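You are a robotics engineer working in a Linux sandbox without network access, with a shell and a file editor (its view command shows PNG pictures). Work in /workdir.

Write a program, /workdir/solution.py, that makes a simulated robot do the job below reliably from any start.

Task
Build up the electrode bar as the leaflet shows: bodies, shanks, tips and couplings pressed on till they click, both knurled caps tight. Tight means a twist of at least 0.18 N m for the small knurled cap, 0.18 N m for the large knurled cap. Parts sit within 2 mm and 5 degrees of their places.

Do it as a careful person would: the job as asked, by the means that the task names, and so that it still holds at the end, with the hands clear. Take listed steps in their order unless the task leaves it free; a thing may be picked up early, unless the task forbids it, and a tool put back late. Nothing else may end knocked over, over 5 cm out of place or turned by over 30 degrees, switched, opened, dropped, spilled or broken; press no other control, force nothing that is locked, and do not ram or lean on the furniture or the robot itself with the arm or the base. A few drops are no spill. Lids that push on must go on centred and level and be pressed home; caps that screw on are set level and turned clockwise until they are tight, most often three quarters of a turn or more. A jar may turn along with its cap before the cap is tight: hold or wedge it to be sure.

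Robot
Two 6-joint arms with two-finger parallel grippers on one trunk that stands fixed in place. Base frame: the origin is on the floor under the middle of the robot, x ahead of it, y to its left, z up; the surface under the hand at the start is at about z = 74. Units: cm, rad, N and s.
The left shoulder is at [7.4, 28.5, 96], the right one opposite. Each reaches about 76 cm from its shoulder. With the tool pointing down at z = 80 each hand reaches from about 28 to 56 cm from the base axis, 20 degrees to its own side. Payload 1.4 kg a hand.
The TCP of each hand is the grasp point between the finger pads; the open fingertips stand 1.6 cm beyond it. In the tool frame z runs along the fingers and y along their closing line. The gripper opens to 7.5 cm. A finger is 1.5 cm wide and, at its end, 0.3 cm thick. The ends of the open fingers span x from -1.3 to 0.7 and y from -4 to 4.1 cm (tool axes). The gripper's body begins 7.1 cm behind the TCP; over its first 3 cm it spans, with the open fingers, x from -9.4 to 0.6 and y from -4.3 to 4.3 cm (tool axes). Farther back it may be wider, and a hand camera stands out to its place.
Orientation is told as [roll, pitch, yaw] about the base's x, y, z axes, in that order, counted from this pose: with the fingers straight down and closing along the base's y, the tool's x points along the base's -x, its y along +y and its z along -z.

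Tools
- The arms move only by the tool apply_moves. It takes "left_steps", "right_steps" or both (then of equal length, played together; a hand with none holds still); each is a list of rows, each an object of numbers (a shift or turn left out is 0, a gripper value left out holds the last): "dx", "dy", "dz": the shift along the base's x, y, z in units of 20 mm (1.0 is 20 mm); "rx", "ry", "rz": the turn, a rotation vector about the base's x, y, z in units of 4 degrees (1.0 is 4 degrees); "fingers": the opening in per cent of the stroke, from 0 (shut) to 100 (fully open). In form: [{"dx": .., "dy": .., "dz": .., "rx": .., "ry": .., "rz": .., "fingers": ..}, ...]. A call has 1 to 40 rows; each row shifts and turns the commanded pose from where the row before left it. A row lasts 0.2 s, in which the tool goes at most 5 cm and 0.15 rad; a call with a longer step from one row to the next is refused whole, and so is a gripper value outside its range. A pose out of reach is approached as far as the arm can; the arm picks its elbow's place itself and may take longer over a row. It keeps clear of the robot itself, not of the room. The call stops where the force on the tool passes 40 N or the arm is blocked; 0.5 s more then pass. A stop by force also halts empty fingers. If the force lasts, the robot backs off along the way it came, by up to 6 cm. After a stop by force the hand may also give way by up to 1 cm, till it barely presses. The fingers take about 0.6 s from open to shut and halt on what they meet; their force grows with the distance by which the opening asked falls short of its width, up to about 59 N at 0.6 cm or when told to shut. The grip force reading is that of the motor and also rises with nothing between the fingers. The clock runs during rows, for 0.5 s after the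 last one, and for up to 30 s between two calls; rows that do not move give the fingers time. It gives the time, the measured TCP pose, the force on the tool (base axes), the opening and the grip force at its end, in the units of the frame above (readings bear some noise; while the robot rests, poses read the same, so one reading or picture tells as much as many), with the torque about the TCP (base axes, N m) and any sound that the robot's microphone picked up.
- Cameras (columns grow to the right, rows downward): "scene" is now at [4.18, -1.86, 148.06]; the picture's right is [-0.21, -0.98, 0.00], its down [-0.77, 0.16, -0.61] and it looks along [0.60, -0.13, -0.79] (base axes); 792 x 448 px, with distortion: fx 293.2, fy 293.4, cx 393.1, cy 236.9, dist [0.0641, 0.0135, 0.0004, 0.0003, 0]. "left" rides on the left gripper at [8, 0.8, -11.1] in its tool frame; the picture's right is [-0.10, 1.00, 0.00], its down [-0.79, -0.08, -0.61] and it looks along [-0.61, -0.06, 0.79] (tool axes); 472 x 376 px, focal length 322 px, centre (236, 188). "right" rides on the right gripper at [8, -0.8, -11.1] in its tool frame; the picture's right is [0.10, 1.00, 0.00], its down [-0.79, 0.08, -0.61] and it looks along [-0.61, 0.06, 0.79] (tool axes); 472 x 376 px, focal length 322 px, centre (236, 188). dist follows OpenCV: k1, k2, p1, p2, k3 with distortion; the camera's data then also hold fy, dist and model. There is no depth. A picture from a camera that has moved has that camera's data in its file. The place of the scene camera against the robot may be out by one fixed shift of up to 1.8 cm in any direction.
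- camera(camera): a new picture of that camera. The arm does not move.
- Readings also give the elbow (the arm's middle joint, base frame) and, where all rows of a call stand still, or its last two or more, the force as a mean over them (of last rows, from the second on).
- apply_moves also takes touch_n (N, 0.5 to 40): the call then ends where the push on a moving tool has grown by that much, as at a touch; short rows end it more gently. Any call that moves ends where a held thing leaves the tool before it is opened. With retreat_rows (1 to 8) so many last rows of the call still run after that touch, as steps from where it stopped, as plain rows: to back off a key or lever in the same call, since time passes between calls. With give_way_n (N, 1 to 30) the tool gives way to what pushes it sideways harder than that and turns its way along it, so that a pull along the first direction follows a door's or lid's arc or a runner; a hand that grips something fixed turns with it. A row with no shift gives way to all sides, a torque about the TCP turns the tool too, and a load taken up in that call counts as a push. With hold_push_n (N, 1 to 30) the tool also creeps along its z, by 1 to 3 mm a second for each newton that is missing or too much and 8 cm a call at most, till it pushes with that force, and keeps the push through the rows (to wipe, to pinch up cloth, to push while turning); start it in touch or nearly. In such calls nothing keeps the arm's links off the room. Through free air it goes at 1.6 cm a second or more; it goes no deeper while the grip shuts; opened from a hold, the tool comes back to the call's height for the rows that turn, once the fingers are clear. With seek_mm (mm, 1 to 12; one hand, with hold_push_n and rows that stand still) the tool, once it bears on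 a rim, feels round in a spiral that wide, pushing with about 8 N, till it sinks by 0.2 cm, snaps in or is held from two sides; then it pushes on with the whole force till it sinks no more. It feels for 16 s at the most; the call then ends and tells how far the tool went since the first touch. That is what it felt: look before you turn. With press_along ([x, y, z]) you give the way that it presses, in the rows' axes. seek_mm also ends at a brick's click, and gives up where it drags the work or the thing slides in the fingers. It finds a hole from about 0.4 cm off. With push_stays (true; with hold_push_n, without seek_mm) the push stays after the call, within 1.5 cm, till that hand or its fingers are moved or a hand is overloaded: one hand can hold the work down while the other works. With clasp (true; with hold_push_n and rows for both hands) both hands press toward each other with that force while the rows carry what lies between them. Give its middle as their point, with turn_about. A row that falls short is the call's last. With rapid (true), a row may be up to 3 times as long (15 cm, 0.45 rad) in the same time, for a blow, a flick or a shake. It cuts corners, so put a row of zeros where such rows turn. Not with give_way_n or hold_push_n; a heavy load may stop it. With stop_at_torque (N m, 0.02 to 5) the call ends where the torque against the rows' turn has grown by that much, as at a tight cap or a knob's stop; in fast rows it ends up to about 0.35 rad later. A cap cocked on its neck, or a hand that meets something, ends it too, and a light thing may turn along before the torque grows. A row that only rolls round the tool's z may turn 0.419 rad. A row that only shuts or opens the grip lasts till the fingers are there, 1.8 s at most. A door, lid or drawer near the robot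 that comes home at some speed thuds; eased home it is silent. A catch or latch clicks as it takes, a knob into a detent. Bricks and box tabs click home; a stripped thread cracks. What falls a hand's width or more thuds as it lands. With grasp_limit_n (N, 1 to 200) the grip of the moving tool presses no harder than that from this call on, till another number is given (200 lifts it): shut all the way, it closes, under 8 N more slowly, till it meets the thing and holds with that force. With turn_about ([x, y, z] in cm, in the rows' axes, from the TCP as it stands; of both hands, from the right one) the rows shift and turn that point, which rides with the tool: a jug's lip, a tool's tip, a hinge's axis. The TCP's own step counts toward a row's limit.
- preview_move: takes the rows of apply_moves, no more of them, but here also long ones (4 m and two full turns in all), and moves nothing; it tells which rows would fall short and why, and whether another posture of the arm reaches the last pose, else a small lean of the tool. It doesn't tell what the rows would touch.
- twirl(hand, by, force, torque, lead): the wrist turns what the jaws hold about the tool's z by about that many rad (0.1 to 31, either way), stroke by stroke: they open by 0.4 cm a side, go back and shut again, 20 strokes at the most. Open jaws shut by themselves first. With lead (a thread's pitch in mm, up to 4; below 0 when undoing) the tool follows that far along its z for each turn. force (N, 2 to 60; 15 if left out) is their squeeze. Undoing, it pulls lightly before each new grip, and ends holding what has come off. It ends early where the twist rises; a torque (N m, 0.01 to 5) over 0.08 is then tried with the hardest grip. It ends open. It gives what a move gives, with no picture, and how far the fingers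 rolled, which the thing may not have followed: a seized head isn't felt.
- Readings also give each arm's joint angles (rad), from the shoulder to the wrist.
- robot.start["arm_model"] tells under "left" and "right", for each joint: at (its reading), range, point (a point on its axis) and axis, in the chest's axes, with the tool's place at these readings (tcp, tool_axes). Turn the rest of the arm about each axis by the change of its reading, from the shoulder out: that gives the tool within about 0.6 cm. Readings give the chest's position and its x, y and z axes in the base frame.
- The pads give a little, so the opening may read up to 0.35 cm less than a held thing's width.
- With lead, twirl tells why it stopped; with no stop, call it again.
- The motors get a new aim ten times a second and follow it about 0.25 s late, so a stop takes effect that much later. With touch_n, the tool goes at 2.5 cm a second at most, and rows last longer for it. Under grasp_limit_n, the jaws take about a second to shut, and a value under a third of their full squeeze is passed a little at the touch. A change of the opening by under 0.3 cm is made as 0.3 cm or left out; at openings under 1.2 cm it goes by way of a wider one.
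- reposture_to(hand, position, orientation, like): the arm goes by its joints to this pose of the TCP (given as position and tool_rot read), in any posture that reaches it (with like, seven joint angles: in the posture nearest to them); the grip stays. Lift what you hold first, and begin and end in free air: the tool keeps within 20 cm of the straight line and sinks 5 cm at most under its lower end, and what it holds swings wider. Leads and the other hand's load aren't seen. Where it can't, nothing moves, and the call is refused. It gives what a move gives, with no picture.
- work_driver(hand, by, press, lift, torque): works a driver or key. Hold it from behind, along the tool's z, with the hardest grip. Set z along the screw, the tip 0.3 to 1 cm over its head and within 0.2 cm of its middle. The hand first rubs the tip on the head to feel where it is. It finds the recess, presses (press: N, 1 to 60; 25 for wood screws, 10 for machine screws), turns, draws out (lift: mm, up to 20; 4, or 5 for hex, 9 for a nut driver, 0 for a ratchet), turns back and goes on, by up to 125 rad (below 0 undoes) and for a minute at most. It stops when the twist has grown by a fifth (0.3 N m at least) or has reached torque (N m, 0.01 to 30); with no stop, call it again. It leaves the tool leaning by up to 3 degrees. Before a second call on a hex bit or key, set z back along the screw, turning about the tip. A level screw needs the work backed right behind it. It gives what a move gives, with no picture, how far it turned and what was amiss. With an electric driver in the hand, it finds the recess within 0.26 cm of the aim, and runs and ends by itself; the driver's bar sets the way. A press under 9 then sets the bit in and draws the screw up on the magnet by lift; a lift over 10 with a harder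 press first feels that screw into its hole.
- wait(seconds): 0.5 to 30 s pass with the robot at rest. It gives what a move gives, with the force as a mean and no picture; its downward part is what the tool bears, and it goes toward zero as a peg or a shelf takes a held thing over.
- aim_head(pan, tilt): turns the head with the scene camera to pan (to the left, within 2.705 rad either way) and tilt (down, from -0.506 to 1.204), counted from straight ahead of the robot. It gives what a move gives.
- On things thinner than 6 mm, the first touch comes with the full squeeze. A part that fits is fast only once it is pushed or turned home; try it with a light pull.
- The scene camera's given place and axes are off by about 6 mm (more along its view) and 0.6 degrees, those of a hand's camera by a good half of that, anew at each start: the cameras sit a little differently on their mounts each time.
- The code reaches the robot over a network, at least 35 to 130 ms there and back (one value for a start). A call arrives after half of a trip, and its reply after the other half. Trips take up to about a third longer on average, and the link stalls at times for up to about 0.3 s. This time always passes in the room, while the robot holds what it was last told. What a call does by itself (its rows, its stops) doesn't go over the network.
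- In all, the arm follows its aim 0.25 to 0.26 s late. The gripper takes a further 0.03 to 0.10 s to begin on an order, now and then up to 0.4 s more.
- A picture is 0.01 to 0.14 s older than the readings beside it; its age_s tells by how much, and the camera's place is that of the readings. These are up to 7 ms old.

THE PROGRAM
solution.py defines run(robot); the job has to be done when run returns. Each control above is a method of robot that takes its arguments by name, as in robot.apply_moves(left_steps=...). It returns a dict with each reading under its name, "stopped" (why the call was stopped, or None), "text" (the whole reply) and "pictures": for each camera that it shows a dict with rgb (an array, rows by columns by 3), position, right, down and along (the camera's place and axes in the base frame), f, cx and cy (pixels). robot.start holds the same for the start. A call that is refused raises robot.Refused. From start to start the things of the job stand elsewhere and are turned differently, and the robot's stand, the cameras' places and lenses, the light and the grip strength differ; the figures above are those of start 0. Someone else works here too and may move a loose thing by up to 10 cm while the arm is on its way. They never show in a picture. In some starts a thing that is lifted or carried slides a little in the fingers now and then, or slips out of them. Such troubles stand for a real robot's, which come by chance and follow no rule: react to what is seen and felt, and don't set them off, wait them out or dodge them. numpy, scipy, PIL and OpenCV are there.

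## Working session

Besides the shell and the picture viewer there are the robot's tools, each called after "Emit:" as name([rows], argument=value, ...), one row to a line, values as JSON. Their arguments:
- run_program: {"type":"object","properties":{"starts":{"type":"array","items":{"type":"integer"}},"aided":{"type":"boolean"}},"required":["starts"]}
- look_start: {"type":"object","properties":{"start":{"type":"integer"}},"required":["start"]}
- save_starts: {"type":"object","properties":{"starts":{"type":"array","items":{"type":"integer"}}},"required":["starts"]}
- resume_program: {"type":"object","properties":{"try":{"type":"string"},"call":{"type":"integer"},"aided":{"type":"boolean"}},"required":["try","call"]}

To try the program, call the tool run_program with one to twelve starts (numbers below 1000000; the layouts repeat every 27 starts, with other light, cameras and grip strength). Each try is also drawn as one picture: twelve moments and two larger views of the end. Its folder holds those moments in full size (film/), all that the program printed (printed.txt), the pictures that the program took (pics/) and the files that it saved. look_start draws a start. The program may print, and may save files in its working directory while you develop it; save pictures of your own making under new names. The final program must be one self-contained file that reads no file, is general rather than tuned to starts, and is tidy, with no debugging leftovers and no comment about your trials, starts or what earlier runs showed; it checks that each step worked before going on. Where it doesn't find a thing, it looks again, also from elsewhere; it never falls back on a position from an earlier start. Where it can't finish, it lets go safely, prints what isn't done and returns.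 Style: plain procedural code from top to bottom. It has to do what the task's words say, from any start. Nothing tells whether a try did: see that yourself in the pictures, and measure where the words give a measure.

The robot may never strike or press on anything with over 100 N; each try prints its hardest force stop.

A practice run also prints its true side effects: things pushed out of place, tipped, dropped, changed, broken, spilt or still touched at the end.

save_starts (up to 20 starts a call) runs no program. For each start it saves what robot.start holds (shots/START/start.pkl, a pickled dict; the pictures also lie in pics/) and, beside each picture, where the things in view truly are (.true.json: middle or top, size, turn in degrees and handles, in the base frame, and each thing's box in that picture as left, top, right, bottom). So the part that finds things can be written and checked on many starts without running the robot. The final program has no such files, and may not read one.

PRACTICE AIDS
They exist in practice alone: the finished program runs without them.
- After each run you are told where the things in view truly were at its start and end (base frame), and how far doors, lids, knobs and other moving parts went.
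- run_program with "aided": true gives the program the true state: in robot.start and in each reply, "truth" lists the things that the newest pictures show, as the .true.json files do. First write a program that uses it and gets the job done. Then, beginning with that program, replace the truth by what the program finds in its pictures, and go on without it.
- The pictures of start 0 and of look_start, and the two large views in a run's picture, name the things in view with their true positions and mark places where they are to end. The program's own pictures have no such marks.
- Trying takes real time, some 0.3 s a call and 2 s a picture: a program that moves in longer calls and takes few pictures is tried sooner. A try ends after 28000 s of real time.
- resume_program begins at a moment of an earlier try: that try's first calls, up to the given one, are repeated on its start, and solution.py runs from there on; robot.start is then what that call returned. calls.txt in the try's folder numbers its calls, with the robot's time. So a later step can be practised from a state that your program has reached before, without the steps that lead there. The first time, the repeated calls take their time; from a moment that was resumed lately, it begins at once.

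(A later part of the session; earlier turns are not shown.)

```bash
cd /workdir && cut -c1-330 runs/009_start1/out.txt
```

```text
left 4 [-0.02  0.6  -0.51  3.58 -0.61 -2.87] [ 1.33 -0.15 -0.14] [  8.08   0.83 -10.74]
right 4 [ 0.    0.36  0.17 -2.83  1.28  1.34] [-1.15  0.02  0.7 ] [  7.87  -0.66 -10.93]
bar [ 48.04 -11.32  74.  ] [ 0.    0.   -0.75]
leaflet loose [ 72.96 -15.09  87.1 ] [ 0.5  -0.04  0.87] 0.85
white holder loose [ 53.76 -39.58  75.29] [-0.  0.  1.] 0.91
black holder loose [50.51 17.73 75.38] [0. 0. 1.] 0.97
small body loose [ 64.51 -40.96  75.24] [ 0.34  0.94 -0.  ] 0.92
large body loose [ 58.79 -25.86  75.64] [ 0.63  0.78 -0.  ] 0.93
small bush loose [33.68 13.16 75.37] [-0.  0.  1.] 0.82
large bush loose [57.58 -1.29 75.39] [ 0. -0.  1.] 1.00
small pin loose [ 40.32 -41.6   76.05] [-0.  0.  1.] 0.87
large pin loose [ 41.76 -48.93  76.05] [ 0. -0.  1.] 0.86
small cap loose [ 34.91 -28.67  75.39] [ 0. -0.  1.] 0.93
large cap loose [ 42.   -31.33  75.39] [-0. -0.  1.] 0.82
long tube loose [44.12 19.71 78.5 ] [0. 0. 1.] 0.88
short tube lost [0.  0.  2.9] [0. 0. 1.] 0.00
long shank loose [42.56  9.85 75.06] [ 0.79 -0.61  0.01] 0.95
short shank loose [52.36 28.11 75.05] [-0.95  0.32  0.  ] 0.78
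first tip loose [70.06 10.63 75.07] [-0.  0.  1.] 0.95
second tip loose [32.82  6.62 75.08] [-0.  0.  1.] 0.85
blue coupling loose [32.78 -1.6  74.99] [-0.84  0.55  0.  ] 0.76
red coupling loose [39.82  4.27 74.97] [ 1.    0.04 -0.01] 0.85
saved survey 68
===== large body 3.3728269496152214
     pick right slant 120 level 2.00 cost 0.71 gap 4.5
     final left slant 40 level 3.05 cost 0.44 gap 4.5
#69 t=120.0 pre right [ 57.03 -28.14  79.28] err [-0.16 -0.31 -0.16] [-0.18  0.23 -0.49] cmd-read [0.16 0.17 0.16] F [-8.9  1.1  1.8] gap 4.44
look 1.0 1.0 [ 0.05  0.21  0.02 -0.    0.    0.01] [ 58.84 -25.65  75.66] [([58.9, -25.3, 75.7], 90, -128.0)]
#72 t=121.7 near right [ 57.86 -26.75  77.36] err [-0.12 -0.01 -0.12] [0.18 0.02 0.48] cmd-read [0.1  0.25 0.13] F [-2.7 -0.1  2.5] gap 4.44
#73 t=122.5 at right [ 58.39 -26.18  76.59] err [0.05 0.09 0.15] [0.49 0.   0.12] cmd-read [ 0.05  0.19 -0.02] F [ 2.5 -1.6 -1.2] gap 4.44
#78 t=126.6 at right [ 58.33 -26.21  76.36] err [-0.01  0.06 -0.08] [-0.07 -0.02  0.05] cmd-read [0.24 0.19 0.63] F [-0.2  0.4 -1.3] gap 4.44
gap right large body 3.36 3.28 y -0.11120257540559218
#79 t=127.8 shut right [ 58.27 -26.18  76.36] err [-0.07  0.09 -0.08] [ 0.02 -0.09  0.08] cmd-read [0.3  0.19 0.63] F [-2.1  0.1  0.3] gap 3.36
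#80 t=128.8 lifted right [ 57.91 -26.18  79.33]  cmd-read [0.72 0.16 1.72] F [ 7.2 -0.9 -3.5] gap 3.36
in hand 1.0 0.3655913978494624 [-0.02  0.05 -0.03] [ 58.38 -25.58  78.62] [ 0.62  0.78 -0.02] [([58.3, -25.3, 78.6], 91, -1.0)]
taker look 0.98 0.44642857142857145 [-0.09 -0.2  -0.05] [ 38.27 -11.19  84.48] [([38.3, -11.2, 84.4], 82, -63.0)]
#92 t=140.8 at left [39.2  -9.91 85.08] err [ 0.05  0.03 -0.13] [0.13 0.04 0.1 ] cmd-read [-0.07 -0.14  0.29] F [-2.6  0.5  0. ] gap 4.65
gap left large body 3.29 3.28 y 0.14950021055931798
#94 t=142.1 shut left [ 39.3  -10.    85.36] err [ 0.15 -0.06  0.14] [-0.06 -0.24  0.08] cmd-read [-0.13 -0.02  0.03] F [ 0.8  0.  -0.3] gap 3.29
#94 t=142.1 giver right [ 37.8  -11.95  85.02] err [-0.2   0.05  0.02] [0.16 0.36 0.18] cmd-read [0.45 0.29 0.98] F [ 0.   0.7 -2.1] gap 3.36
#96 t=144.3 has left [39.33 -9.98 85.23] err [ 0.17 -0.04  0.02] [ 0.33 -0.55  0.17] cmd-read [-0.16 -0.04  0.15] F [-0.9  0.2  0. ] gap 3.29
in hand 0.9866666666666667 0.646551724137931 [0.1  0.04 0.06] [ 38.39 -11.26  84.49] [0.8  0.58 0.13] [([38.3, -11.0, 84.3], 82, -64.0)]
in hand 0.5535714285714286 0.48695652173913045 [ 0.19 -0.03  0.08] [ 47.93 -14.49  82.69] [ 0.01 -0.    1.  ] [([47.7, -14.0, 82.1], 1, -180.0)]
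saved large_body_over 102
#107 t=156.3 low left [ 48.06 -13.84  82.43] err [ 0.19 -0.03  0.07] [-0.41 -0.28  0.04] cmd-read [ 0.52 -0.33  0.58] F [-0.5  0.6  0.5] gap 3.29
   !! #109 t=175.2 apply_moves {'hold_push_n': 25, 'seek_mm': 5, 'press_along': [0, 0, -1]} ['the left tool went since the first touch: [-0.02, -0.05, -0.08]']
#109 t=175.2 pushed left [ 47.94 -14.2   80.64] err [ 0.07 -0.39  0.28] [-3.07 -0.97  1.11] cmd-read [0. 0. 0.] F [ 0.8  5.5 12.2] gap 3.29
in hand 0.3055555555555556 0.6206896551724138 [ 0.24 -0.06  0.19] [ 48.11 -14.99  79.09] [-0.02  0.05  1.  ] [([48.0, -14.3, 78.9], 1, -180.0)]
#111 t=176.4 open left [ 47.64 -14.94  79.9 ] err [-0.23 -1.13 -0.46] [-3.47 -1.59  0.4 ] cmd-read [0.28 0.73 0.73] F [-1.6  3.7  7.8] gap 4.44
truth [([48.0, -14.2, 78.9], 0, -140.0)]
saved large_body 113
===== small body 6.3585176088929405
     pick right slant -90 level 2.35 cost 2.69 gap 3.1
     final left slant 30 level 3.05 cost 0.51 gap 3.7
#115 t=187.3 pre right [ 63.23 -39.88  79.57] err [0.05 0.24 0.12] [0.35 0.01 0.2 ] cmd-read [-0.07 -0.35 -0.12] F [-13.4   2.6   1.6] gap 3.04
look 0.9741379310344828 1.0 [ 0.17 -0.07  0.    0.    0.    0.  ] [ 64.68 -41.02  75.25] [([64.8, -40.3, 75.3], 90, -109.0)]
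#117 t=188.2 near right [ 64.06 -40.2   77.19] err [-0.03  0.27 -0.11] [-0.02  0.14  0.09] cmd-read [ 0.02 -0.35 -0.01] F [-8.5  2.7  1.4] gap 3.04
#118 t=189.1 at right [ 64.74 -40.73  76.31] err [ 0.27 -0.13  0.14] [-0.24 -0.27  0.06] cmd-read [-0.26 -0.24 -0.15] F [-14.6   3.8   1.4] gap 3.04
#123 t=193.2 at right [ 64.53 -40.79  76.36] err [ 0.06 -0.18  0.19] [-0.05 -0.22 -0.32] cmd-read [-0.85  0.47 -1.06] F [ 8.4 -3.  -0.2] gap 3.04
gap right small body 2.52 2.48 y -0.11540406170356243
#124 t=194.4 shut right [ 64.5  -40.78  76.32] err [ 0.03 -0.17  0.15] [ 0.03  0.06 -0.36] cmd-read [-0.81  0.48 -1.03] F [ 1.5 -1.   2.3] gap 2.52
#125 t=195.4 lifted right [ 62.95 -40.11  77.58]  cmd-read [ 0.71 -0.03  1.49] F [ 0.8  0.2 -3.2] gap 2.52
in hand 0.9625 0.7079646017699115 [-0.02 -0.04  0.08] [ 63.18 -40.38  76.53] [ 0.34  0.94 -0.01] [([63.2, -39.7, 76.4], 91, -17.0)]
taker look 0.5084745762711864 0.5086206896551724 [-0.16  0.3  -0.06] [ 37.74 -11.25  84.1 ] [([37.6, -11.3, 84.0], 46, -26.0)]
#139 t=212.1 at left [ 37.22 -10.4   85.56] err [ 0.07 -0.15  0.14] [-0.66 -0.   -0.14] cmd-read [-0.09  0.16  2.63] F [-1.5  5.6  3.3] gap 3.88
gap left small body 2.45 2.48 y -0.5354210142725904
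#141 t=213.4 shut left [ 37.22 -10.62  85.72] err [ 0.07 -0.37  0.3 ] [-1.14 -0.06 -0.01] cmd-read [-0.11  0.35  2.46] F [0.  1.8 3.1] gap 2.45
#141 t=213.4 giver right [ 38.09 -12.36  84.35] err [ 0.09 -0.36 -0.65] [-1.24 -1.15  1.07] cmd-read [-0.17  0.83  1.36] F [-0.3 -1.8 -3.6] gap 2.52
#143 t=215.6 has left [ 36.59 -10.56  85.16] err [-0.56 -0.31 -0.26] [-0.29  1.17 -0.75] cmd-read [0.53 0.34 3.04] F [0.4 0.8 1.6] gap 1.82
in hand 0.6103896103896104 0.6581196581196581 [-0.02 -0.02  0.17] [ 37.45 -11.9   83.33] [-0.61  0.34  0.72] [([37.4, -12.0, 82.4], 45, -6.0)]
   !! #147 t=224.6 apply_moves {} ['stopped in row 2 (left hand): the held thing left the tool; the commanded pose is now the measured one']
Traceback (most recent call last):
  File "solution.py", line 1419, in run
    main(Proxy())
    ~~~~^^^^^^^^^
  File "solution.py", line 1398, in main
    x_part('small body', 'SMALL', 2.6, 1.6)
    ~~~~~~^^^^^^^^^^^^^^^^^^^^^^^^^^^^^^^^^
  File "solution.py", line 1390, in x_part
    x_insert(route['final'], seat, name, depth); save(name.replace(' ', '_'))
    ~~~~~~~~^^^^^^^^^^^^^^^^^^^^^^^^^^^^^^^^^^^
  File "solution.py", line 1374, in x_insert
    travel(hand, *over); reach(hand, *over, .2); x_inhand(hand); save(name.replace(' ', '_') + '_over')
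                         ~~~~~^^^^^^^^^^^^^^^^^
  File "solution.py", line 1304, in reach
    raise Trouble(f"the {hand} hand was stopped: {reply['stopped']}")
<run_path>.Trouble: the left hand was stopped: stopped in row 2 (left hand): the held thing left the tool; the commanded pose is now the measured one

real 328 cpu 31
```

View /workdir/runs/009_start1/film.png

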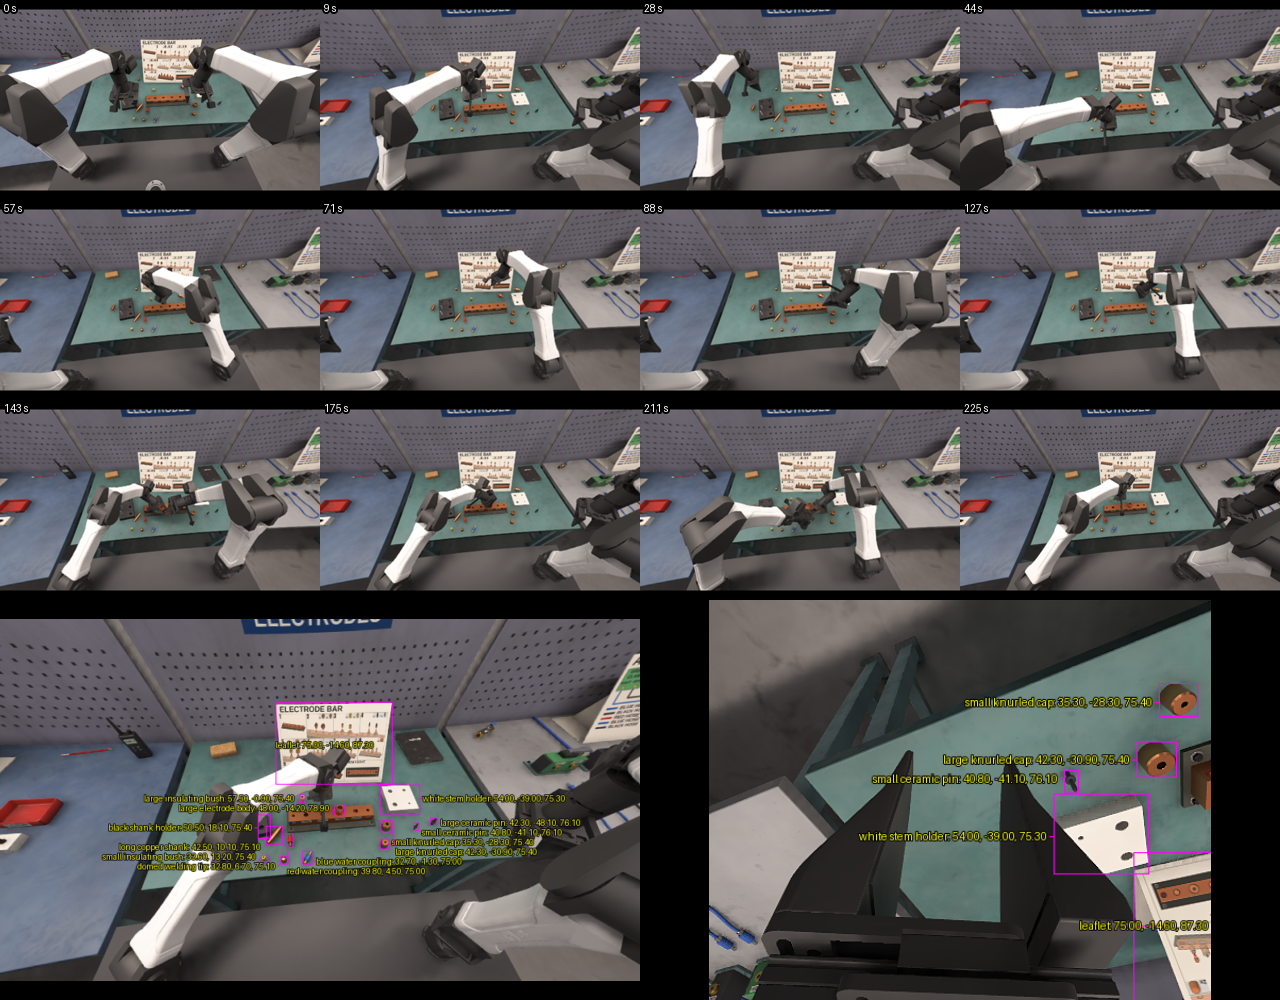

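```bash
cd /workdir && ls && wc -l src/*.py *.py && cat build.sh && cat src/p1_base.py
```

```text
__pycache__
barfit.py
build.sh
dev.py
dev_m.py
dev_survey.py
dev_x1.py
harness.py
kfit.py
kin.py
lib.py
mont.py
pics
runs
shots
solution.py
src
start0
tmp
vis.py
   221 src/p1_base.py
   378 src/p2_cam.py
   287 src/p3_things.py
   192 src/p4_room.py
   124 src/p5_plan.py
   128 src/p6_act.py
    33 barfit.py
    46 dev.py
     4 dev_m.py
    46 dev_survey.py
    64 dev_x1.py
    24 harness.py
    38 kfit.py
    34 kin.py
    92 lib.py
    14 mont.py
  1422 solution.py
   106 vis.py
  3253 total
#!/bin/bash
# build.sh [devfile]: with a devfile, the dev harness is appended
cd /workdir
if [ -n "$1" ]; then cat src/p*.py | sed 's/^def run(robot)/def main(robot)/' > solution.py; [ "$1" != - ] && cat "$@" >> solution.py; cat harness.py >> solution.py; else cat src/p*.py > solution.py; fi
python3 -c "import ast;ast.parse(open('solution.py').read())" && wc -l solution.py
"""Builds up the electrode bar: bodies, bushes, pins, caps, tubes, shanks, tips and couplings.

Lengths are in cm and angles in rad. A pose is a pair (position, rotation matrix) in the base frame.
"""
import cv2
import numpy as np
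from scipy.spatial import ConvexHull
from scipy.spatial.transform import Rotation

# ---------------------------------------------------------------------------------------------- the robot

SIDE = {'left': 1.0, 'right': -1.0}
OTHER = {'left': 'right', 'right': 'left'}
UP = np.array([0.0, 0.0, 1.0])
TOOL_DOWN = np.diag([-1.0, 1.0, -1.0])
JOINT_LOW = np.array([-2.583, -1.535, 0.035, -1.535, 0.035, -2.059])
JOINT_HIGH = np.array([3.019, 2.059, 3.054, 1.535, 3.106, 2.059])
JOINT_PLAY = np.radians([0.13, 0.0, 0.0, 0.0, 0.06, 0.04])
UPPER_ARM, FOREARM, WRIST, FOREARM_BEND = 26.4, 25.22, 7.38, 0.2402
WRIST_TO_TCP = np.array([4.35, 0.0, 16.67])
STROKE = 7.5
TABLE = 74.0

WORLD = {}      # the robot, the bar, the furniture and the parts, as they are known now
ARM = {}        # for each hand: readings, command, calibration and what it holds


class Trouble(Exception):
    """A step didn't work; the caller may try it again."""


def unit(v):
    return v / np.maximum(np.linalg.norm(v, axis=-1, keepdims=True), 1e-9)


def turn(v):
    return Rotation.from_rotvec(v).as_matrix()


def turn_vector(m):
    return Rotation.from_matrix(m).as_rotvec()


def about(axis, angle):
    """Rotation matrices about a coordinate axis, for one angle or an array of them."""
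    angle = np.asarray(angle, float)
    i, j = (axis + 1) % 3, (axis + 2) % 3
    m = np.zeros(angle.shape + (3, 3))
    m[..., axis, axis] = 1
    m[..., i, i] = m[..., j, j] = np.cos(angle)
    m[..., j, i] = np.sin(angle)
    m[..., i, j] = -np.sin(angle)
    return m


def nearest_rotation(m):
    u, _, v = np.linalg.svd(m)
    return u @ v


def axis_frame(axis):
    """A rotation whose z is the given axis."""
    x = unit(np.cross(UP if abs(axis[2]) < 0.9 else [0, 1.0, 0], axis))
    return np.array([x, np.cross(axis, x), axis]).T


def angle_between(a, b):
    return np.arccos(np.clip(np.dot(a, b), -1, 1))


def tool_rotation(yaw, lean=0.0, roll=0.0):
    """Fingers down, turned by yaw, leaning away from the camera's side, then sideways."""
    return about(2, yaw) @ about(1, -np.asarray(lean)) @ about(0, roll) @ TOOL_DOWN


def chain(hand, q):
    """The tool's pose, and a point and the axis of each joint."""
    s = SIDE[hand]
    plane = about(2, -s * q[0])
    base = np.array([6, 30 * s, 96.0])
    shoulder = base + 2 * plane[:, 0]
    elbow = shoulder + UPPER_ARM * (plane @ about(1, q[1]))[:, 2]
    wrist = elbow + FOREARM * (plane @ about(1, q[1] + q[2] - FOREARM_BEND))[:, 2]
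    link = plane @ about(1, q[1] + q[2] + q[3])
    centre = wrist + WRIST * link[:, 2]
    rot = link @ about(0, -s * (q[4] - np.pi / 2)) @ about(2, -s * q[5])
    points = np.array([base, shoulder, elbow, wrist, centre, centre])
    axes = np.array([-s * UP, plane[:, 1], plane[:, 1], plane[:, 1], -s * link[:, 0], -s * rot[:, 2]])
    return centre + rot @ WRIST_TO_TCP, rot, points, axes


def forward(hand, q):
    return chain(hand, q)[:2]


def inverse(hand, pos, rot):
    """Joint angles for one pose or an array of poses. Out of reach, the elbow is straight."""
    s = SIDE[hand]
    d = pos - rot @ WRIST_TO_TCP - [6, 30 * s, 96.0]
    swing = np.arctan2(d[..., 1], d[..., 0])
    m = about(2, -swing) @ rot
    pitch = np.arctan2(m[..., 0, 2], m[..., 2, 2]) % (2 * np.pi)
    side = -np.arcsin(np.clip(m[..., 1, 2], -1, 1))
    m = about(0, -side) @ about(1, -pitch) @ m
    roll = np.arctan2(m[..., 1, 0], m[..., 0, 0])
    x = np.hypot(d[..., 0], d[..., 1]) - 2 - WRIST * np.sin(pitch)
    z = d[..., 2] - WRIST * np.cos(pitch)
    span = np.hypot(x, z)
    bend = np.arccos(np.clip((span ** 2 - UPPER_ARM ** 2 - FOREARM ** 2) / (2 * UPPER_ARM * FOREARM), -1, 1))
    lift = np.arctan2(x, z) - np.arctan2(FOREARM * np.sin(bend), UPPER_ARM + FOREARM * np.cos(bend))
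    elbow = bend + FOREARM_BEND
    return np.stack(np.broadcast_arrays(-s * swing, lift, elbow, pitch - lift - elbow, np.pi / 2 - s * side, -s * roll), -1)


def true_chain(hand, q):
    """The chain as it truly stands at these readings."""
    pos, rot, points, axes = chain(hand, q + ARM[hand]['offset'])
    return pos + ARM[hand]['shift'], rot, points + ARM[hand]['shift'], axes


def readings_for(hand, pos, rot):
    """The joint readings at which the tool is truly at this pose."""
    return inverse(hand, pos - ARM[hand]['shift'], rot) - ARM[hand]['offset']


def ease(hand, pos, rot):
    """How well the arm reaches a pose: below 0 not at all, from 1 on with room to spare."""
    q = readings_for(hand, pos, rot)
    room = np.minimum(q - JOINT_LOW, JOINT_HIGH - q)
    room[..., 4] -= 0.25
    room[..., 2] = np.minimum(q[..., 2] - FOREARM_BEND - 0.2, 2.85 - q[..., 2]) / 2
    return (room.min(-1) - 0.05) / 0.2


# ---------------------------------------------------------------------------------------------- moving

def note(reply):
    """Keeps the readings of a reply."""
    for hand, arm in ARM.items():
        if hand + '_position' not in reply:
            continue
        rot = Rotation.from_euler('xyz', reply[hand + '_tool_rot']).as_matrix() @ TOOL_DOWN
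        arm['read'] = (np.array(reply[hand + '_position'], float), rot)
        q = inverse(hand, *arm['read'])
        arm['slack'] = np.clip(arm['slack'] - (q - arm.get('q', q)), -JOINT_PLAY, JOINT_PLAY)
        arm['q'] = q
        arm['gap'] = reply[hand + '_finger_gap']
        arm['force'] = np.array(reply[hand + '_force'], float)
    return reply


def pose(hand):
    """Where the tool truly is."""
    arm = ARM[hand]
    return true_chain(hand, arm['q'] + arm['slack'])[:2]


def as_read(hand, pos, rot):
    """The reading at which the tool is truly at this pose."""
    return forward(hand, readings_for(hand, pos, rot))


def rows_through(hand, poses, gap=None):
    """Rows that lead the command through these poses."""
    rows = []
    for pos, rot in poses:
        last_pos, last_rot = ARM[hand]['command']
        step = np.r_[(pos - last_pos) / 2, np.degrees(turn_vector(rot @ last_rot.T)) / 4]
        rows.append(dict(zip(('dx', 'dy', 'dz', 'rx', 'ry', 'rz'), step.tolist())))
        if gap is not None:
            rows[-1]['fingers'] = float(np.clip(100 * gap / STROKE, 0, 100))
        ARM[hand]['command'] = (pos, rot)
    return rows


def play(paths, gap=None, **options):
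    """Plays a path of commands for each hand named. After a stop the command is where the hand is."""
    count = max(len(path) for path in paths.values())
    for first in range(0, count, 40):
        steps = {hand + '_steps': rows_through(hand, (path + path[-1:] * count)[first:min(first + 40, count)], gap)
                 for hand, path in paths.items()}
        reply = note(WORLD['robot'].apply_moves(**steps, **options))
        if reply['stopped'] or 'out of reach' in reply['text'] or 'hold_push_n' in options:
            for hand in paths:
                ARM[hand]['command'] = ARM[hand]['read']
            break
    return reply


def straight(start, end, step=3.0):
    """The commands along a straight line."""
    spin = turn_vector(end[1] @ start[1].T)
    count = int(max(np.linalg.norm(end[0] - start[0]) / step, np.linalg.norm(spin) / 0.14)) + 1
    return [(start[0] + t * (end[0] - start[0]), turn(t * spin) @ start[1]) for t in np.arange(1, count + 1) / count]


def jointwise(hand, start, end):
    """The commands along an even movement of the joints."""
    q0, q1 = inverse(hand, *start), inverse(hand, *end)
    fine = [forward(hand, q0 + t * (q1 - q0)) for t in np.linspace(0, 1, 9)]
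    longest = max(max(np.linalg.norm(a[0] - b[0]) / 4.3, np.linalg.norm(turn_vector(a[1] @ b[1].T)) / 0.14)
                  for a, b in zip(fine, fine[1:]))
    count = int(8 * longest) + 1
    return [forward(hand, q0 + t * (q1 - q0)) for t in np.arange(1, count + 1) / count]


def corrected(hand, pos, rot):
    """The command that takes the tool to a pose nearby, allowing for how far it trails now."""
    now_pos, now_rot = pose(hand)
    want, here = as_read(hand, pos, rot), as_read(hand, now_pos, now_rot)
    command = ARM[hand]['command']
    return command[0] + want[0] - here[0], want[1] @ here[1].T @ command[1]


def move(hand, pos, rot, gap=None, step=3.0, **options):
    """Moves the tool straight to a pose nearby."""
    return play({hand: straight(ARM[hand]['command'], corrected(hand, pos, rot), step)}, gap, **options)


def set_gap(hand, gap, **options):
    return play({hand: [ARM[hand]['command']] * 2}, gap, **options)
```

```bash
cd /workdir && cat src/p2_cam.py
```

```text
# ---------------------------------------------------------------------------------------------- pictures

FINGER_OUTLINE = np.array([[-4.54, 0.175, -3.04], [-0.757, -0.02, 1.31], [0.33, 0.01, 1.63], [0.55, 0.28, 1.45],
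                           [0.62, 0.754, -1.208], [0.64, 1.733, -3.606]])


def nominal_mount(hand):
    """The pose of a hand's camera in its tool frame, by design."""
    s = SIDE[hand]
    axes = [[-0.0975 * s, 0.9952, 0], [-0.7872, -0.077 * s, -0.6118], [-0.6089, -0.0596 * s, 0.791]]
    return np.array([8.04, 0.79 * s, -11.03]), nearest_rotation(np.array(axes).T)


def make_view(name, picture):
    """A picture with its camera's pose and the state of the hands."""
    axes = nearest_rotation(np.array([picture['right'], picture['down'], picture['along']], float).T)
    view = dict(name=name, pos=np.array(picture['position'], float), rot=axes, f=picture['f'],
                centre=np.array([picture['cx'], picture['cy']]) - 0.5, dist=picture.get('dist'),
                image=cv2.GaussianBlur(picture['rgb'].astype(np.float32), (0, 0), 0.6),
                hands={hand: (arm['q'] + arm['slack'], arm['gap']) for hand, arm in ARM.items()})
    if name in ARM:
        mount_pos, mount_rot = nominal_mount(name)
        rot = axes @ mount_rot.T
        q = inverse(name, view['pos'] - rot @ mount_pos, rot)
        view['hands'][name] = (q + ARM[name]['slack'], ARM[name]['gap'])
    place_view(view)
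    return view


def place_view(view):
    """Sets the hands' and the camera's poses by the present calibration."""
    view['tools'] = {hand: true_chain(hand, q)[:2] for hand, (q, _) in view['hands'].items()}
    if view['name'] in ARM:
        pos, rot = view['tools'][view['name']]
        mount_pos, mount_rot = ARM[view['name']]['mount']
        view['pos'], view['rot'] = pos + rot @ mount_pos, rot @ mount_rot


def photograph(name):
    return make_view(name, WORLD['robot'].camera(camera=name)['pictures'][name])


def project(view, points):
    local = (points - view['pos']) @ view['rot']
    flat = local[..., :2] / np.maximum(local[..., 2:], 0.5)
    if view['dist'] is not None:
        r2 = np.minimum((flat ** 2).sum(-1, keepdims=True), 4)
        flat = flat * (1 + view['dist'][0] * r2 + view['dist'][1] * r2 ** 2)
    return flat * view['f'] + view['centre']


def at_height(view, pixels, height):
    """The points at this height that the pixels show."""
    bent = flat = (np.asarray(pixels, float) - view['centre']) / view['f']
    for _ in range(0 if view['dist'] is None else 6):
        r2 = (flat ** 2).sum(-1, keepdims=True)
        flat = bent / (1 + view['dist'][0] * r2 + view['dist'][1] * r2 ** 2)
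    rays = np.concatenate([flat, np.ones(flat.shape[:-1] + (1,))], -1) @ view['rot'].T
    return view['pos'] + rays * ((height - view['pos'][2]) / np.minimum(rays[..., 2:], -0.02))


def sample(image, pixels):
    grid = pixels.reshape(len(pixels), -1, 2).astype(np.float32)
    values = cv2.remap(image, grid[..., 0], grid[..., 1], cv2.INTER_LINEAR, borderMode=cv2.BORDER_REPLICATE)
    return values.reshape(pixels.shape[:-1] + image.shape[2:])


def unmasked(mask, pixels):
    """Which pixels lie in the picture and off the mask."""
    inside = ((pixels > 2) & (pixels < np.array(mask.shape[::-1]) - 3)).all(-1)
    index = np.rint(pixels * inside[..., None]).astype(int)
    return inside & (mask[index[..., 1], index[..., 0]] == 0)


def paint(mask, view, pieces, value=1):
    """Fills the outlines of convex pieces, each given by its corners."""
    for piece in pieces:
        piece = piece[(piece - view['pos']) @ view['rot'][:, 2] > 1]
        if len(piece) > 2:
            corners = np.rint(np.clip(project(view, piece), -3000, 3000) * 8).astype(np.int32)
            cv2.fillConvexPoly(mask, cv2.convexHull(corners), value, shift=3)
    return mask


def grown(mask, pixels):
    return cv2.dilate(mask, cv2.getStructuringElement(cv2.MORPH_ELLIPSE, (2 * pixels + 1,) * 2))


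def box_corners(low, high):
    return np.array([[x, y, z] for x in (low[0], high[0]) for y in (low[1], high[1]) for z in (low[2], high[2])], float)


def hand_pieces(gap, with_camera):
    """The gripper as convex pieces in its tool frame."""
    tip = np.array([[0.45, 0, 1.6], [-0.65, 0, 1.6], [0.45, 0.3, 1.6], [-0.65, 0.3, 1.6]])
    knee = np.array([[0.62, 0, -1.2], [-3.1, 0, -1.2], [0.62, 0.76, -1.2], [-3.1, 0.76, -1.2]])
    root = np.array([[0.7, 0, -5.8], [-7.4, 0, -5.8], [0.7, 2.7, -5.8], [-7.4, 2.7, -5.8]])
    foot = box_corners((-9.4, 0, -9), (0.3, 2.7, -7.2))
    pieces = [(np.vstack(pair) + [0, gap / 2, 0]) * [1, s, 1]
              for pair in ((tip, knee), (knee, root), (root, foot)) for s in (1, -1)]
    pieces += [box_corners((-9.4, -5.2, -11), (0.3, 5.2, -7.2)), box_corners((-9.4, -3.3, -9), (0.9, 3.3, -6.5))]
    if with_camera:
        pieces += [box_corners((-7.6, -3.2, -27), (-1.1, 3.2, -11)), box_corners((-1, -1, -12), (8, 1, -10)),
                   box_corners((6, -2.8, -14.5), (11, 2.8, -9.5))]
    return pieces


def arm_mask(view, margin=2):
    """The pixels that show the robot."""
    mask = np.zeros(view['image'].shape[:2], np.uint8)
    for hand, (q, gap) in view['hands'].items():
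        pos, rot = view['tools'][hand]
        paint(mask, view, [pos + piece @ rot.T for piece in hand_pieces(gap, hand != view['name'])])
        if hand != view['name']:
            joints = true_chain(hand, q)[2]
            cube = box_corners((-4.5,) * 3, (4.5,) * 3)
            paint(mask, view, [np.vstack([a + cube, b + cube]) for a, b in zip(joints[1:4], joints[2:5])])
    return grown(mask, margin)


def edge_normals(view, points, along, outward):
    """Where edge points lie in the picture, and their outward normals there."""
    pixels = project(view, points)
    normals = unit((project(view, points + 0.01 * along) - pixels)[:, ::-1] * [1, -1])
    return pixels, normals * np.sign(((project(view, points + 0.01 * outward) - pixels) * normals).sum(1))[:, None]


def find_edges(image, pixels, normals, reach, polarity):
    """How far along each normal the best edge lies, and its strength. The colour must change by the polarity."""
    offsets = np.arange(-reach - 1, reach + 1.01, 0.5)
    line = pixels[:, None] + offsets[:, None] * normals[:, None]
    aside = (normals[:, ::-1] * [1, -1])[:, None]
    profile = (sample(image, line) + sample(image, line + aside) + sample(image, line - aside)) / 3
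    change, offsets = profile[:, 2:] - profile[:, :-2], offsets[1:-1]
    size = np.linalg.norm(change, axis=2) * ((change * polarity[:, None]).sum(2) >= 0)
    peaks = np.zeros_like(size)
    peaks[:, 1:-1] = size[:, 1:-1] * (size[:, 1:-1] >= size[:, 2:]) * (size[:, 1:-1] > size[:, :-2])
    best = np.argmax(np.minimum(peaks, 25) * np.exp(-(offsets / reach) ** 2), 1).clip(1, len(offsets) - 2)
    a, b, c = (size[np.arange(len(best)), best + i] for i in (-1, 0, 1))
    return offsets[best] + 0.25 * np.clip((a - c) / np.minimum(a - 2 * b + c, -1e-3), -1, 1), peaks[np.arange(len(best)), best]


def edge_slopes(view, points, normals, pivot):
    """How far edge points move along their normals as they are shifted, or turned about the pivot."""
    local = (points - view['pos']) @ view['rot']
    depth = local[:, 2:]
    slope = np.hstack([normals, -(normals * local[:, :2]).sum(1, keepdims=True) / depth]) * view['f'] / depth @ view['rot'].T
    return np.hstack([slope, np.cross(points - pivot, slope)])


def robust_step(slopes, shifts, strengths, reach, prior, so_far):
    """The change of the unknowns that suits most edges, its information matrix and the share of edges that agree."""
    step = np.zeros(slopes.shape[1])
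    trust = np.minimum(strengths / 12, 1) * (strengths > 3)
    for scale in np.maximum(np.array([0.5, 0.3, 0.15, 0.15]) * reach, 0.5):
        weights = 0.2 * trust / (1 + ((shifts - slopes @ step) / scale) ** 2) ** 2 / scale ** 2
        information = slopes.T @ (slopes * weights[:, None])
        step = np.linalg.solve(information + prior, slopes.T @ (weights * shifts) - prior @ so_far)
    return step, information, np.mean((np.abs(shifts - slopes @ step) < 0.9) & (strengths > 3))


def spread(*sigmas):
    return np.diag(1 / np.array(sigmas, float) ** 2)


def fit_mount(hand, views):
    """Finds how the camera sits on the hand, from where its pictures show the fingers."""
    counts = (14, 4, 2, 7, 12)
    line = np.vstack([a + (b - a) * (np.arange(n)[:, None] + 0.5) / n
                      for a, b, n in zip(FINGER_OUTLINE, FINGER_OUTLINE[1:], counts)])
    along = np.repeat(np.diff(FINGER_OUTLINE, axis=0), counts, axis=0)
    inner = np.arange(len(line)) < sum(counts[:2])
    nominal = nominal_mount(hand)

    def finger_edges(view, mount):
        gap = view['hands'][hand][1]
        seen = ~inner | (gap > 2.5)
        camera = dict(view, pos=mount[0], rot=mount[1])
        for s in (1, -1):
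            points = (line[seen] + [0, gap / 2, 0]) * [1, s, 1]
            pixels = project(camera, points)
            ahead = project(camera, points + 0.01 * along[seen] * [1, s, 1]) - pixels
            yield camera, points, pixels, unit(ahead[:, ::-1] * [s, -s])

    shifts = np.stack(np.meshgrid(*[np.arange(-0.9, 0.91, 0.1)] * 3), -1).reshape(-1, 3)
    score = -8 * (shifts ** 2).sum(1)
    for view in views:
        bright = np.log(view['image'].sum(2) + 20)
        for camera, points, _, normals in finger_edges(view, nominal):
            pixels = project(camera, points - shifts[:, None])
            score += np.clip(sample(bright, pixels + 2 * normals) - sample(bright, pixels - 2 * normals), -0.3, 0.3).sum(1)
    mount = (nominal[0] + shifts[np.argmax(score)], nominal[1])
    for reach in (4, 3, 2, 2):
        found = [(-edge_slopes(camera, points, normals, mount[0]),
                  *find_edges(view['image'], pixels, normals, reach, np.ones((len(points), 3))))
                 for view in views for camera, points, pixels, normals in finger_edges(view, mount)]
        so_far = np.r_[mount[0] - nominal[0], turn_vector(mount[1] @ nominal[1].T)]
        step, information, _ = robust_step(*map(np.concatenate, zip(*found)), reach, spread(.3, .3, .3, .004, .004, .004), so_far)
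        mount = (mount[0] + step[:3], turn(step[3:]) @ mount[1])
    ARM[hand]['mount'] = mount
    ARM[hand]['mount seen'] = (so_far + step, information + spread(.3, .3, .3, .004, .004, .004))


# ---------------------------------------------------------------------------------------------- the bar

BAR_HALF = np.array([2.4, 15.66])
BAR_TOP = 4.2
PLATE_HALF = np.array([4.83, 16.52])
PLATE_TOP = 0.8
HOLES = {'IN': (13.8, 0.5), 'LONG': (9.2, 0.81), 'SMALL': (3.2, 0.81),
         'LARGE': (-3.2, 0.81), 'SHORT': (-9.2, 0.81), 'OUT': (-13.8, 0.5)}


def bar_edge_table():
    """Points on the bar's edges, each with its direction, outward side, face and colour change."""
    rows = []

    def add(a, b, outward, face, polarity):
        a, b = np.array(a, float), np.array(b, float)
        count = max(2, round(np.linalg.norm(b - a) / 0.5))
        rows.extend((a + (b - a) * (i + 0.5) / count, unit(b - a), outward, face, polarity) for i in range(count))

    for half, z, on_top, polarity in ((BAR_HALF, BAR_TOP, True, (-1, 0, 0)), (BAR_HALF, PLATE_TOP, False, (-1, 0.5, 0.5)),
                                      (PLATE_HALF, PLATE_TOP, True, (0, 0, 0))):
        x, y = half
        for s in (1, -1):
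            add((s * x, -y, z), (s * x, y, z), (s, 0, 0), UP if on_top else (s, 0, 0), polarity)
            add((-x, s * y, z), (x, s * y, z), (0, s, 0), UP if on_top else (0, s, 0), polarity)
    for y, radius in HOLES.values():
        for angle in np.arange(16) * np.pi / 8:
            out = np.array([np.cos(angle), np.sin(angle), 0])
            rows.append(([0, y, BAR_TOP] + radius * out, np.cross(UP, out), out, UP, (0, 0, 0)))
        for s in (1, -1) if radius > 0.6 else ():
            x, z = -BAR_HALF[0], 3.24 + 0.69 * s
            add((x, y - 1.83, z), (x, y + 1.83, z), (0, 0, s), (-1, 0, 0), (0, -1, -1))
            add((x, y + 1.83 * s, 2.55), (x, y + 1.83 * s, 3.93), (0, s, 0), (-1, 0, 0), (0, -1, -1))
    return np.array([[np.array(v, float) for v in row] for row in rows]).transpose(1, 0, 2)


BAR_EDGES = bar_edge_table()


def hidden_by_box(points, eye, low, high):
    rays = np.where(np.abs(eye - points) < 1e-9, 1e-9, eye - points)
    a, b = (low - points) / rays, (high - points) / rays
    enter, leave = np.minimum(a, b).max(-1), np.maximum(a, b).min(-1)
    return (leave > enter) & (leave > 0) & (enter < 1)


def copper_evidence(view):
    """For each pixel, from -1 to 1: is it redder than the bench and the robot?"""
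    log = np.log(view['image'] + 8)
    return np.clip((log[..., 0] - log[..., 1] - 0.15) * 6, -1, 1)


def camera_on_bar(view):
    """The view with its camera's pose in the bar's frame."""
    pos, rot = WORLD['bar']
    return dict(view, pos=rot.T @ (view['pos'] - pos), rot=rot.T @ view['rot'])


def aim_at_bar(camera, mask):
    """Turns an uncalibrated camera till the bar's outline covers the copper in its picture."""
    copper = cv2.resize(copper_evidence(camera) * (mask == 0), None, fx=0.25, fy=0.25, interpolation=cv2.INTER_AREA)
    corners = box_corners((*-BAR_HALF, PLATE_TOP), (*BAR_HALF, BAR_TOP))
    turns = np.stack(np.meshgrid(np.arange(-9, 10), np.arange(-9, 10), np.arange(-8, 9, 2)), -1).reshape(-1, 3)
    rots = camera['rot'] @ turn(np.radians(turns))
    scores = -0.3 * (turns ** 2).sum(1)
    for i, rot in enumerate(rots):
        outline = cv2.convexHull((4 * (project(dict(camera, rot=rot), corners) - 1.5)).astype(np.int32))
        scores[i] += (copper * cv2.fillConvexPoly(np.zeros(copper.shape, np.uint8), outline, 1, shift=4)).sum()
    camera['rot'] = rots[np.argmax(scores)]


def fit_bar(camera, mask, reaches, prior):
    """Moves a camera, given in the bar's frame, till the bar's edges fit. Gives the agreement and the information."""
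    points, along, outward, faces, polarity = BAR_EDGES
    start = camera['pos'], camera['rot']
    for reach in reaches:
        pixels, normals = edge_normals(camera, points, along, outward)
        seen = (unit(camera['pos'] - points) * faces).sum(1) > 0.2
        seen &= ~hidden_by_box(points, camera['pos'], np.r_[0.02 - BAR_HALF, 0], np.r_[BAR_HALF, BAR_TOP] - 0.02)
        seen &= unmasked(mask, pixels) & ((points - camera['pos']) @ camera['rot'][:, 2] > 3)
        if seen.sum() < 30:
            return 0.0, None
        shifts, strengths = find_edges(camera['image'], pixels[seen], normals[seen], reach, polarity[seen])
        so_far = np.r_[camera['pos'] - start[0], turn_vector(camera['rot'] @ start[1].T)]
        slopes = -edge_slopes(camera, points[seen], normals[seen], camera['pos'])
        step, information, agreement = robust_step(slopes, shifts, strengths, reach, prior, so_far)
        camera['pos'], camera['rot'] = camera['pos'] + step[:3], turn(step[3:]) @ camera['rot']
    return agreement, information


def top_view(view, channel, height, cell):
    """A channel of the picture laid out as a map of the bench at this height, and the place of each cell."""
    x, y = np.meshgrid(np.arange(22, 100, cell), np.arange(-80, 65, cell), indexing='ij')
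    places = np.stack([x, y, np.full(x.shape, float(height))], -1)
    pixels = project(view, places)
    return sample(channel.astype(np.float32), pixels) * unmasked(arm_mask(view), pixels), places


def best_rectangle(evidence, places, half, yaws):
    """The middle and the yaw of the rectangle that covers most evidence on a map, and the share that it covers."""
    cell = places[1, 0, 0] - places[0, 0, 0]
    reach = int(np.hypot(*half) / cell) + 1
    grid = np.stack(np.meshgrid(*[np.arange(-reach, reach + 1) * cell] * 2, indexing='ij'), -1)
    best = (-np.inf,)
    for yaw in yaws:
        kernel = (np.abs(grid @ about(2, yaw)[:2, :2]) < half).all(-1).astype(np.float32)
        cover = cv2.filter2D(evidence.astype(np.float32), -1, kernel / kernel.sum(), borderType=cv2.BORDER_CONSTANT)
        index = np.unravel_index(np.argmax(cover), cover.shape)
        best = max(best, (cover[index], yaw, tuple(places[index][:2])))
    return np.array(best[2]), best[1], best[0]


def find_bar(view):
    """Finds the bar in a picture from the head."""
    evidence, places = top_view(view, copper_evidence(view), TABLE + BAR_TOP - 1, 0.4)
    middle, yaw, share = best_rectangle(evidence, places, BAR_HALF, np.radians(np.arange(-60, 61, 2)))
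    if share < 0.5:
        raise Trouble("the bar isn't in view")
    WORLD['bar'] = (np.r_[middle, TABLE], about(2, yaw))


def calibrate():
    """Fits the bar's pose and each arm's joint offsets, shift and camera mount to all sightings of the bar."""
    for _ in range(3):
        bar_pos, bar_rot = WORLD['bar']
        matrix, vector = np.zeros((34, 34)), np.zeros(34)

        def add(slopes, weight, error):
            matrix[:] += slopes.T @ weight @ slopes
            vector[:] += slopes.T @ weight @ error

        unknown = np.eye(34)
        add(unknown[:4], spread(3, 3, 0.05, 0.1), np.array([0, 0, TABLE - bar_pos[2], 0]))
        for i, (hand, arm) in enumerate(ARM.items()):
            joints, shift, mount = np.split(unknown[4 + 15 * i:19 + 15 * i], (6, 9))
            nominal, (seen, information) = nominal_mount(hand), arm['mount seen']
            add(joints, spread(0.008, 0.01, 0.014, 0.05, 0.05, 0.05), -arm['offset'])
            add(mount, information, seen - np.r_[arm['mount'][0] - nominal[0], turn_vector(arm['mount'][1] @ nominal[1].T)])
            home = np.array([35, 25 * SIDE[hand], 90.0])
            pos, _, points, axes = true_chain(hand, inverse(hand, home, TOOL_DOWN))
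            add(np.cross(axes, pos - points).T @ joints + shift, spread(0.6, 0.6, 0.6), home - pos)
            for q, camera_pos, camera_rot, covariance in arm['sightings']:
                pos, rot, points, axes = true_chain(hand, q)
                eye = pos + rot @ arm['mount'][0]
                measured = bar_pos + bar_rot @ camera_pos
                error = np.r_[measured - eye, turn_vector(bar_rot @ camera_rot @ (rot @ arm['mount'][1]).T)]
                slopes = np.hstack([np.cross(axes, eye - points), axes]).T @ joints + np.kron(np.eye(2), rot) @ mount
                slopes[:3] += shift - unknown[:3]
                slopes[:, 3] = -np.r_[np.cross(UP, measured - bar_pos), UP]
                both = np.kron(np.eye(2), bar_rot)
                weight = np.linalg.inv(both @ covariance @ both.T + np.diag([0.06 ** 2] * 3 + [0.0025 ** 2] * 3))
                add(slopes, weight / (1 + error @ weight @ error / 20 * arm['calibrated']), error)
        step = np.linalg.solve(matrix, vector)
        WORLD['bar'] = (bar_pos + step[:3], about(2, step[3]) @ bar_rot)
        for arm, change in zip(ARM.values(), step[4:].reshape(2, 15)):
            arm['offset'], arm['shift'] = arm['offset'] + change[:6], arm['shift'] + change[6:9]
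            arm['mount'] = (arm['mount'][0] + change[9:12], turn(change[12:]) @ arm['mount'][1])


def sight_bar(view, mask):
    """Measures a hand camera's pose against the bar and keeps the sighting. Gives that camera, or None."""
    arm = ARM[view['name']]
    camera = camera_on_bar(view)
    if arm['calibrated']:
        agreement, information = fit_bar(camera, mask, (8, 5, 3, 2, 2), spread(.5, .5, .5, .02, .02, .02))
    else:
        aim_at_bar(camera, mask)
        agreement, information = fit_bar(camera, mask, (12, 10, 8, 6, 4, 3, 2, 2), spread(1.5, 1.5, 1.5, .1, .1, .1))
    if agreement < 0.68:
        return None
    covariance = np.linalg.inv(information + spread(2, 2, 2, .2, .2, .2))
    arm['sightings'].append((view['hands'][view['name']][0], camera['pos'], camera['rot'], covariance))
    return camera
```

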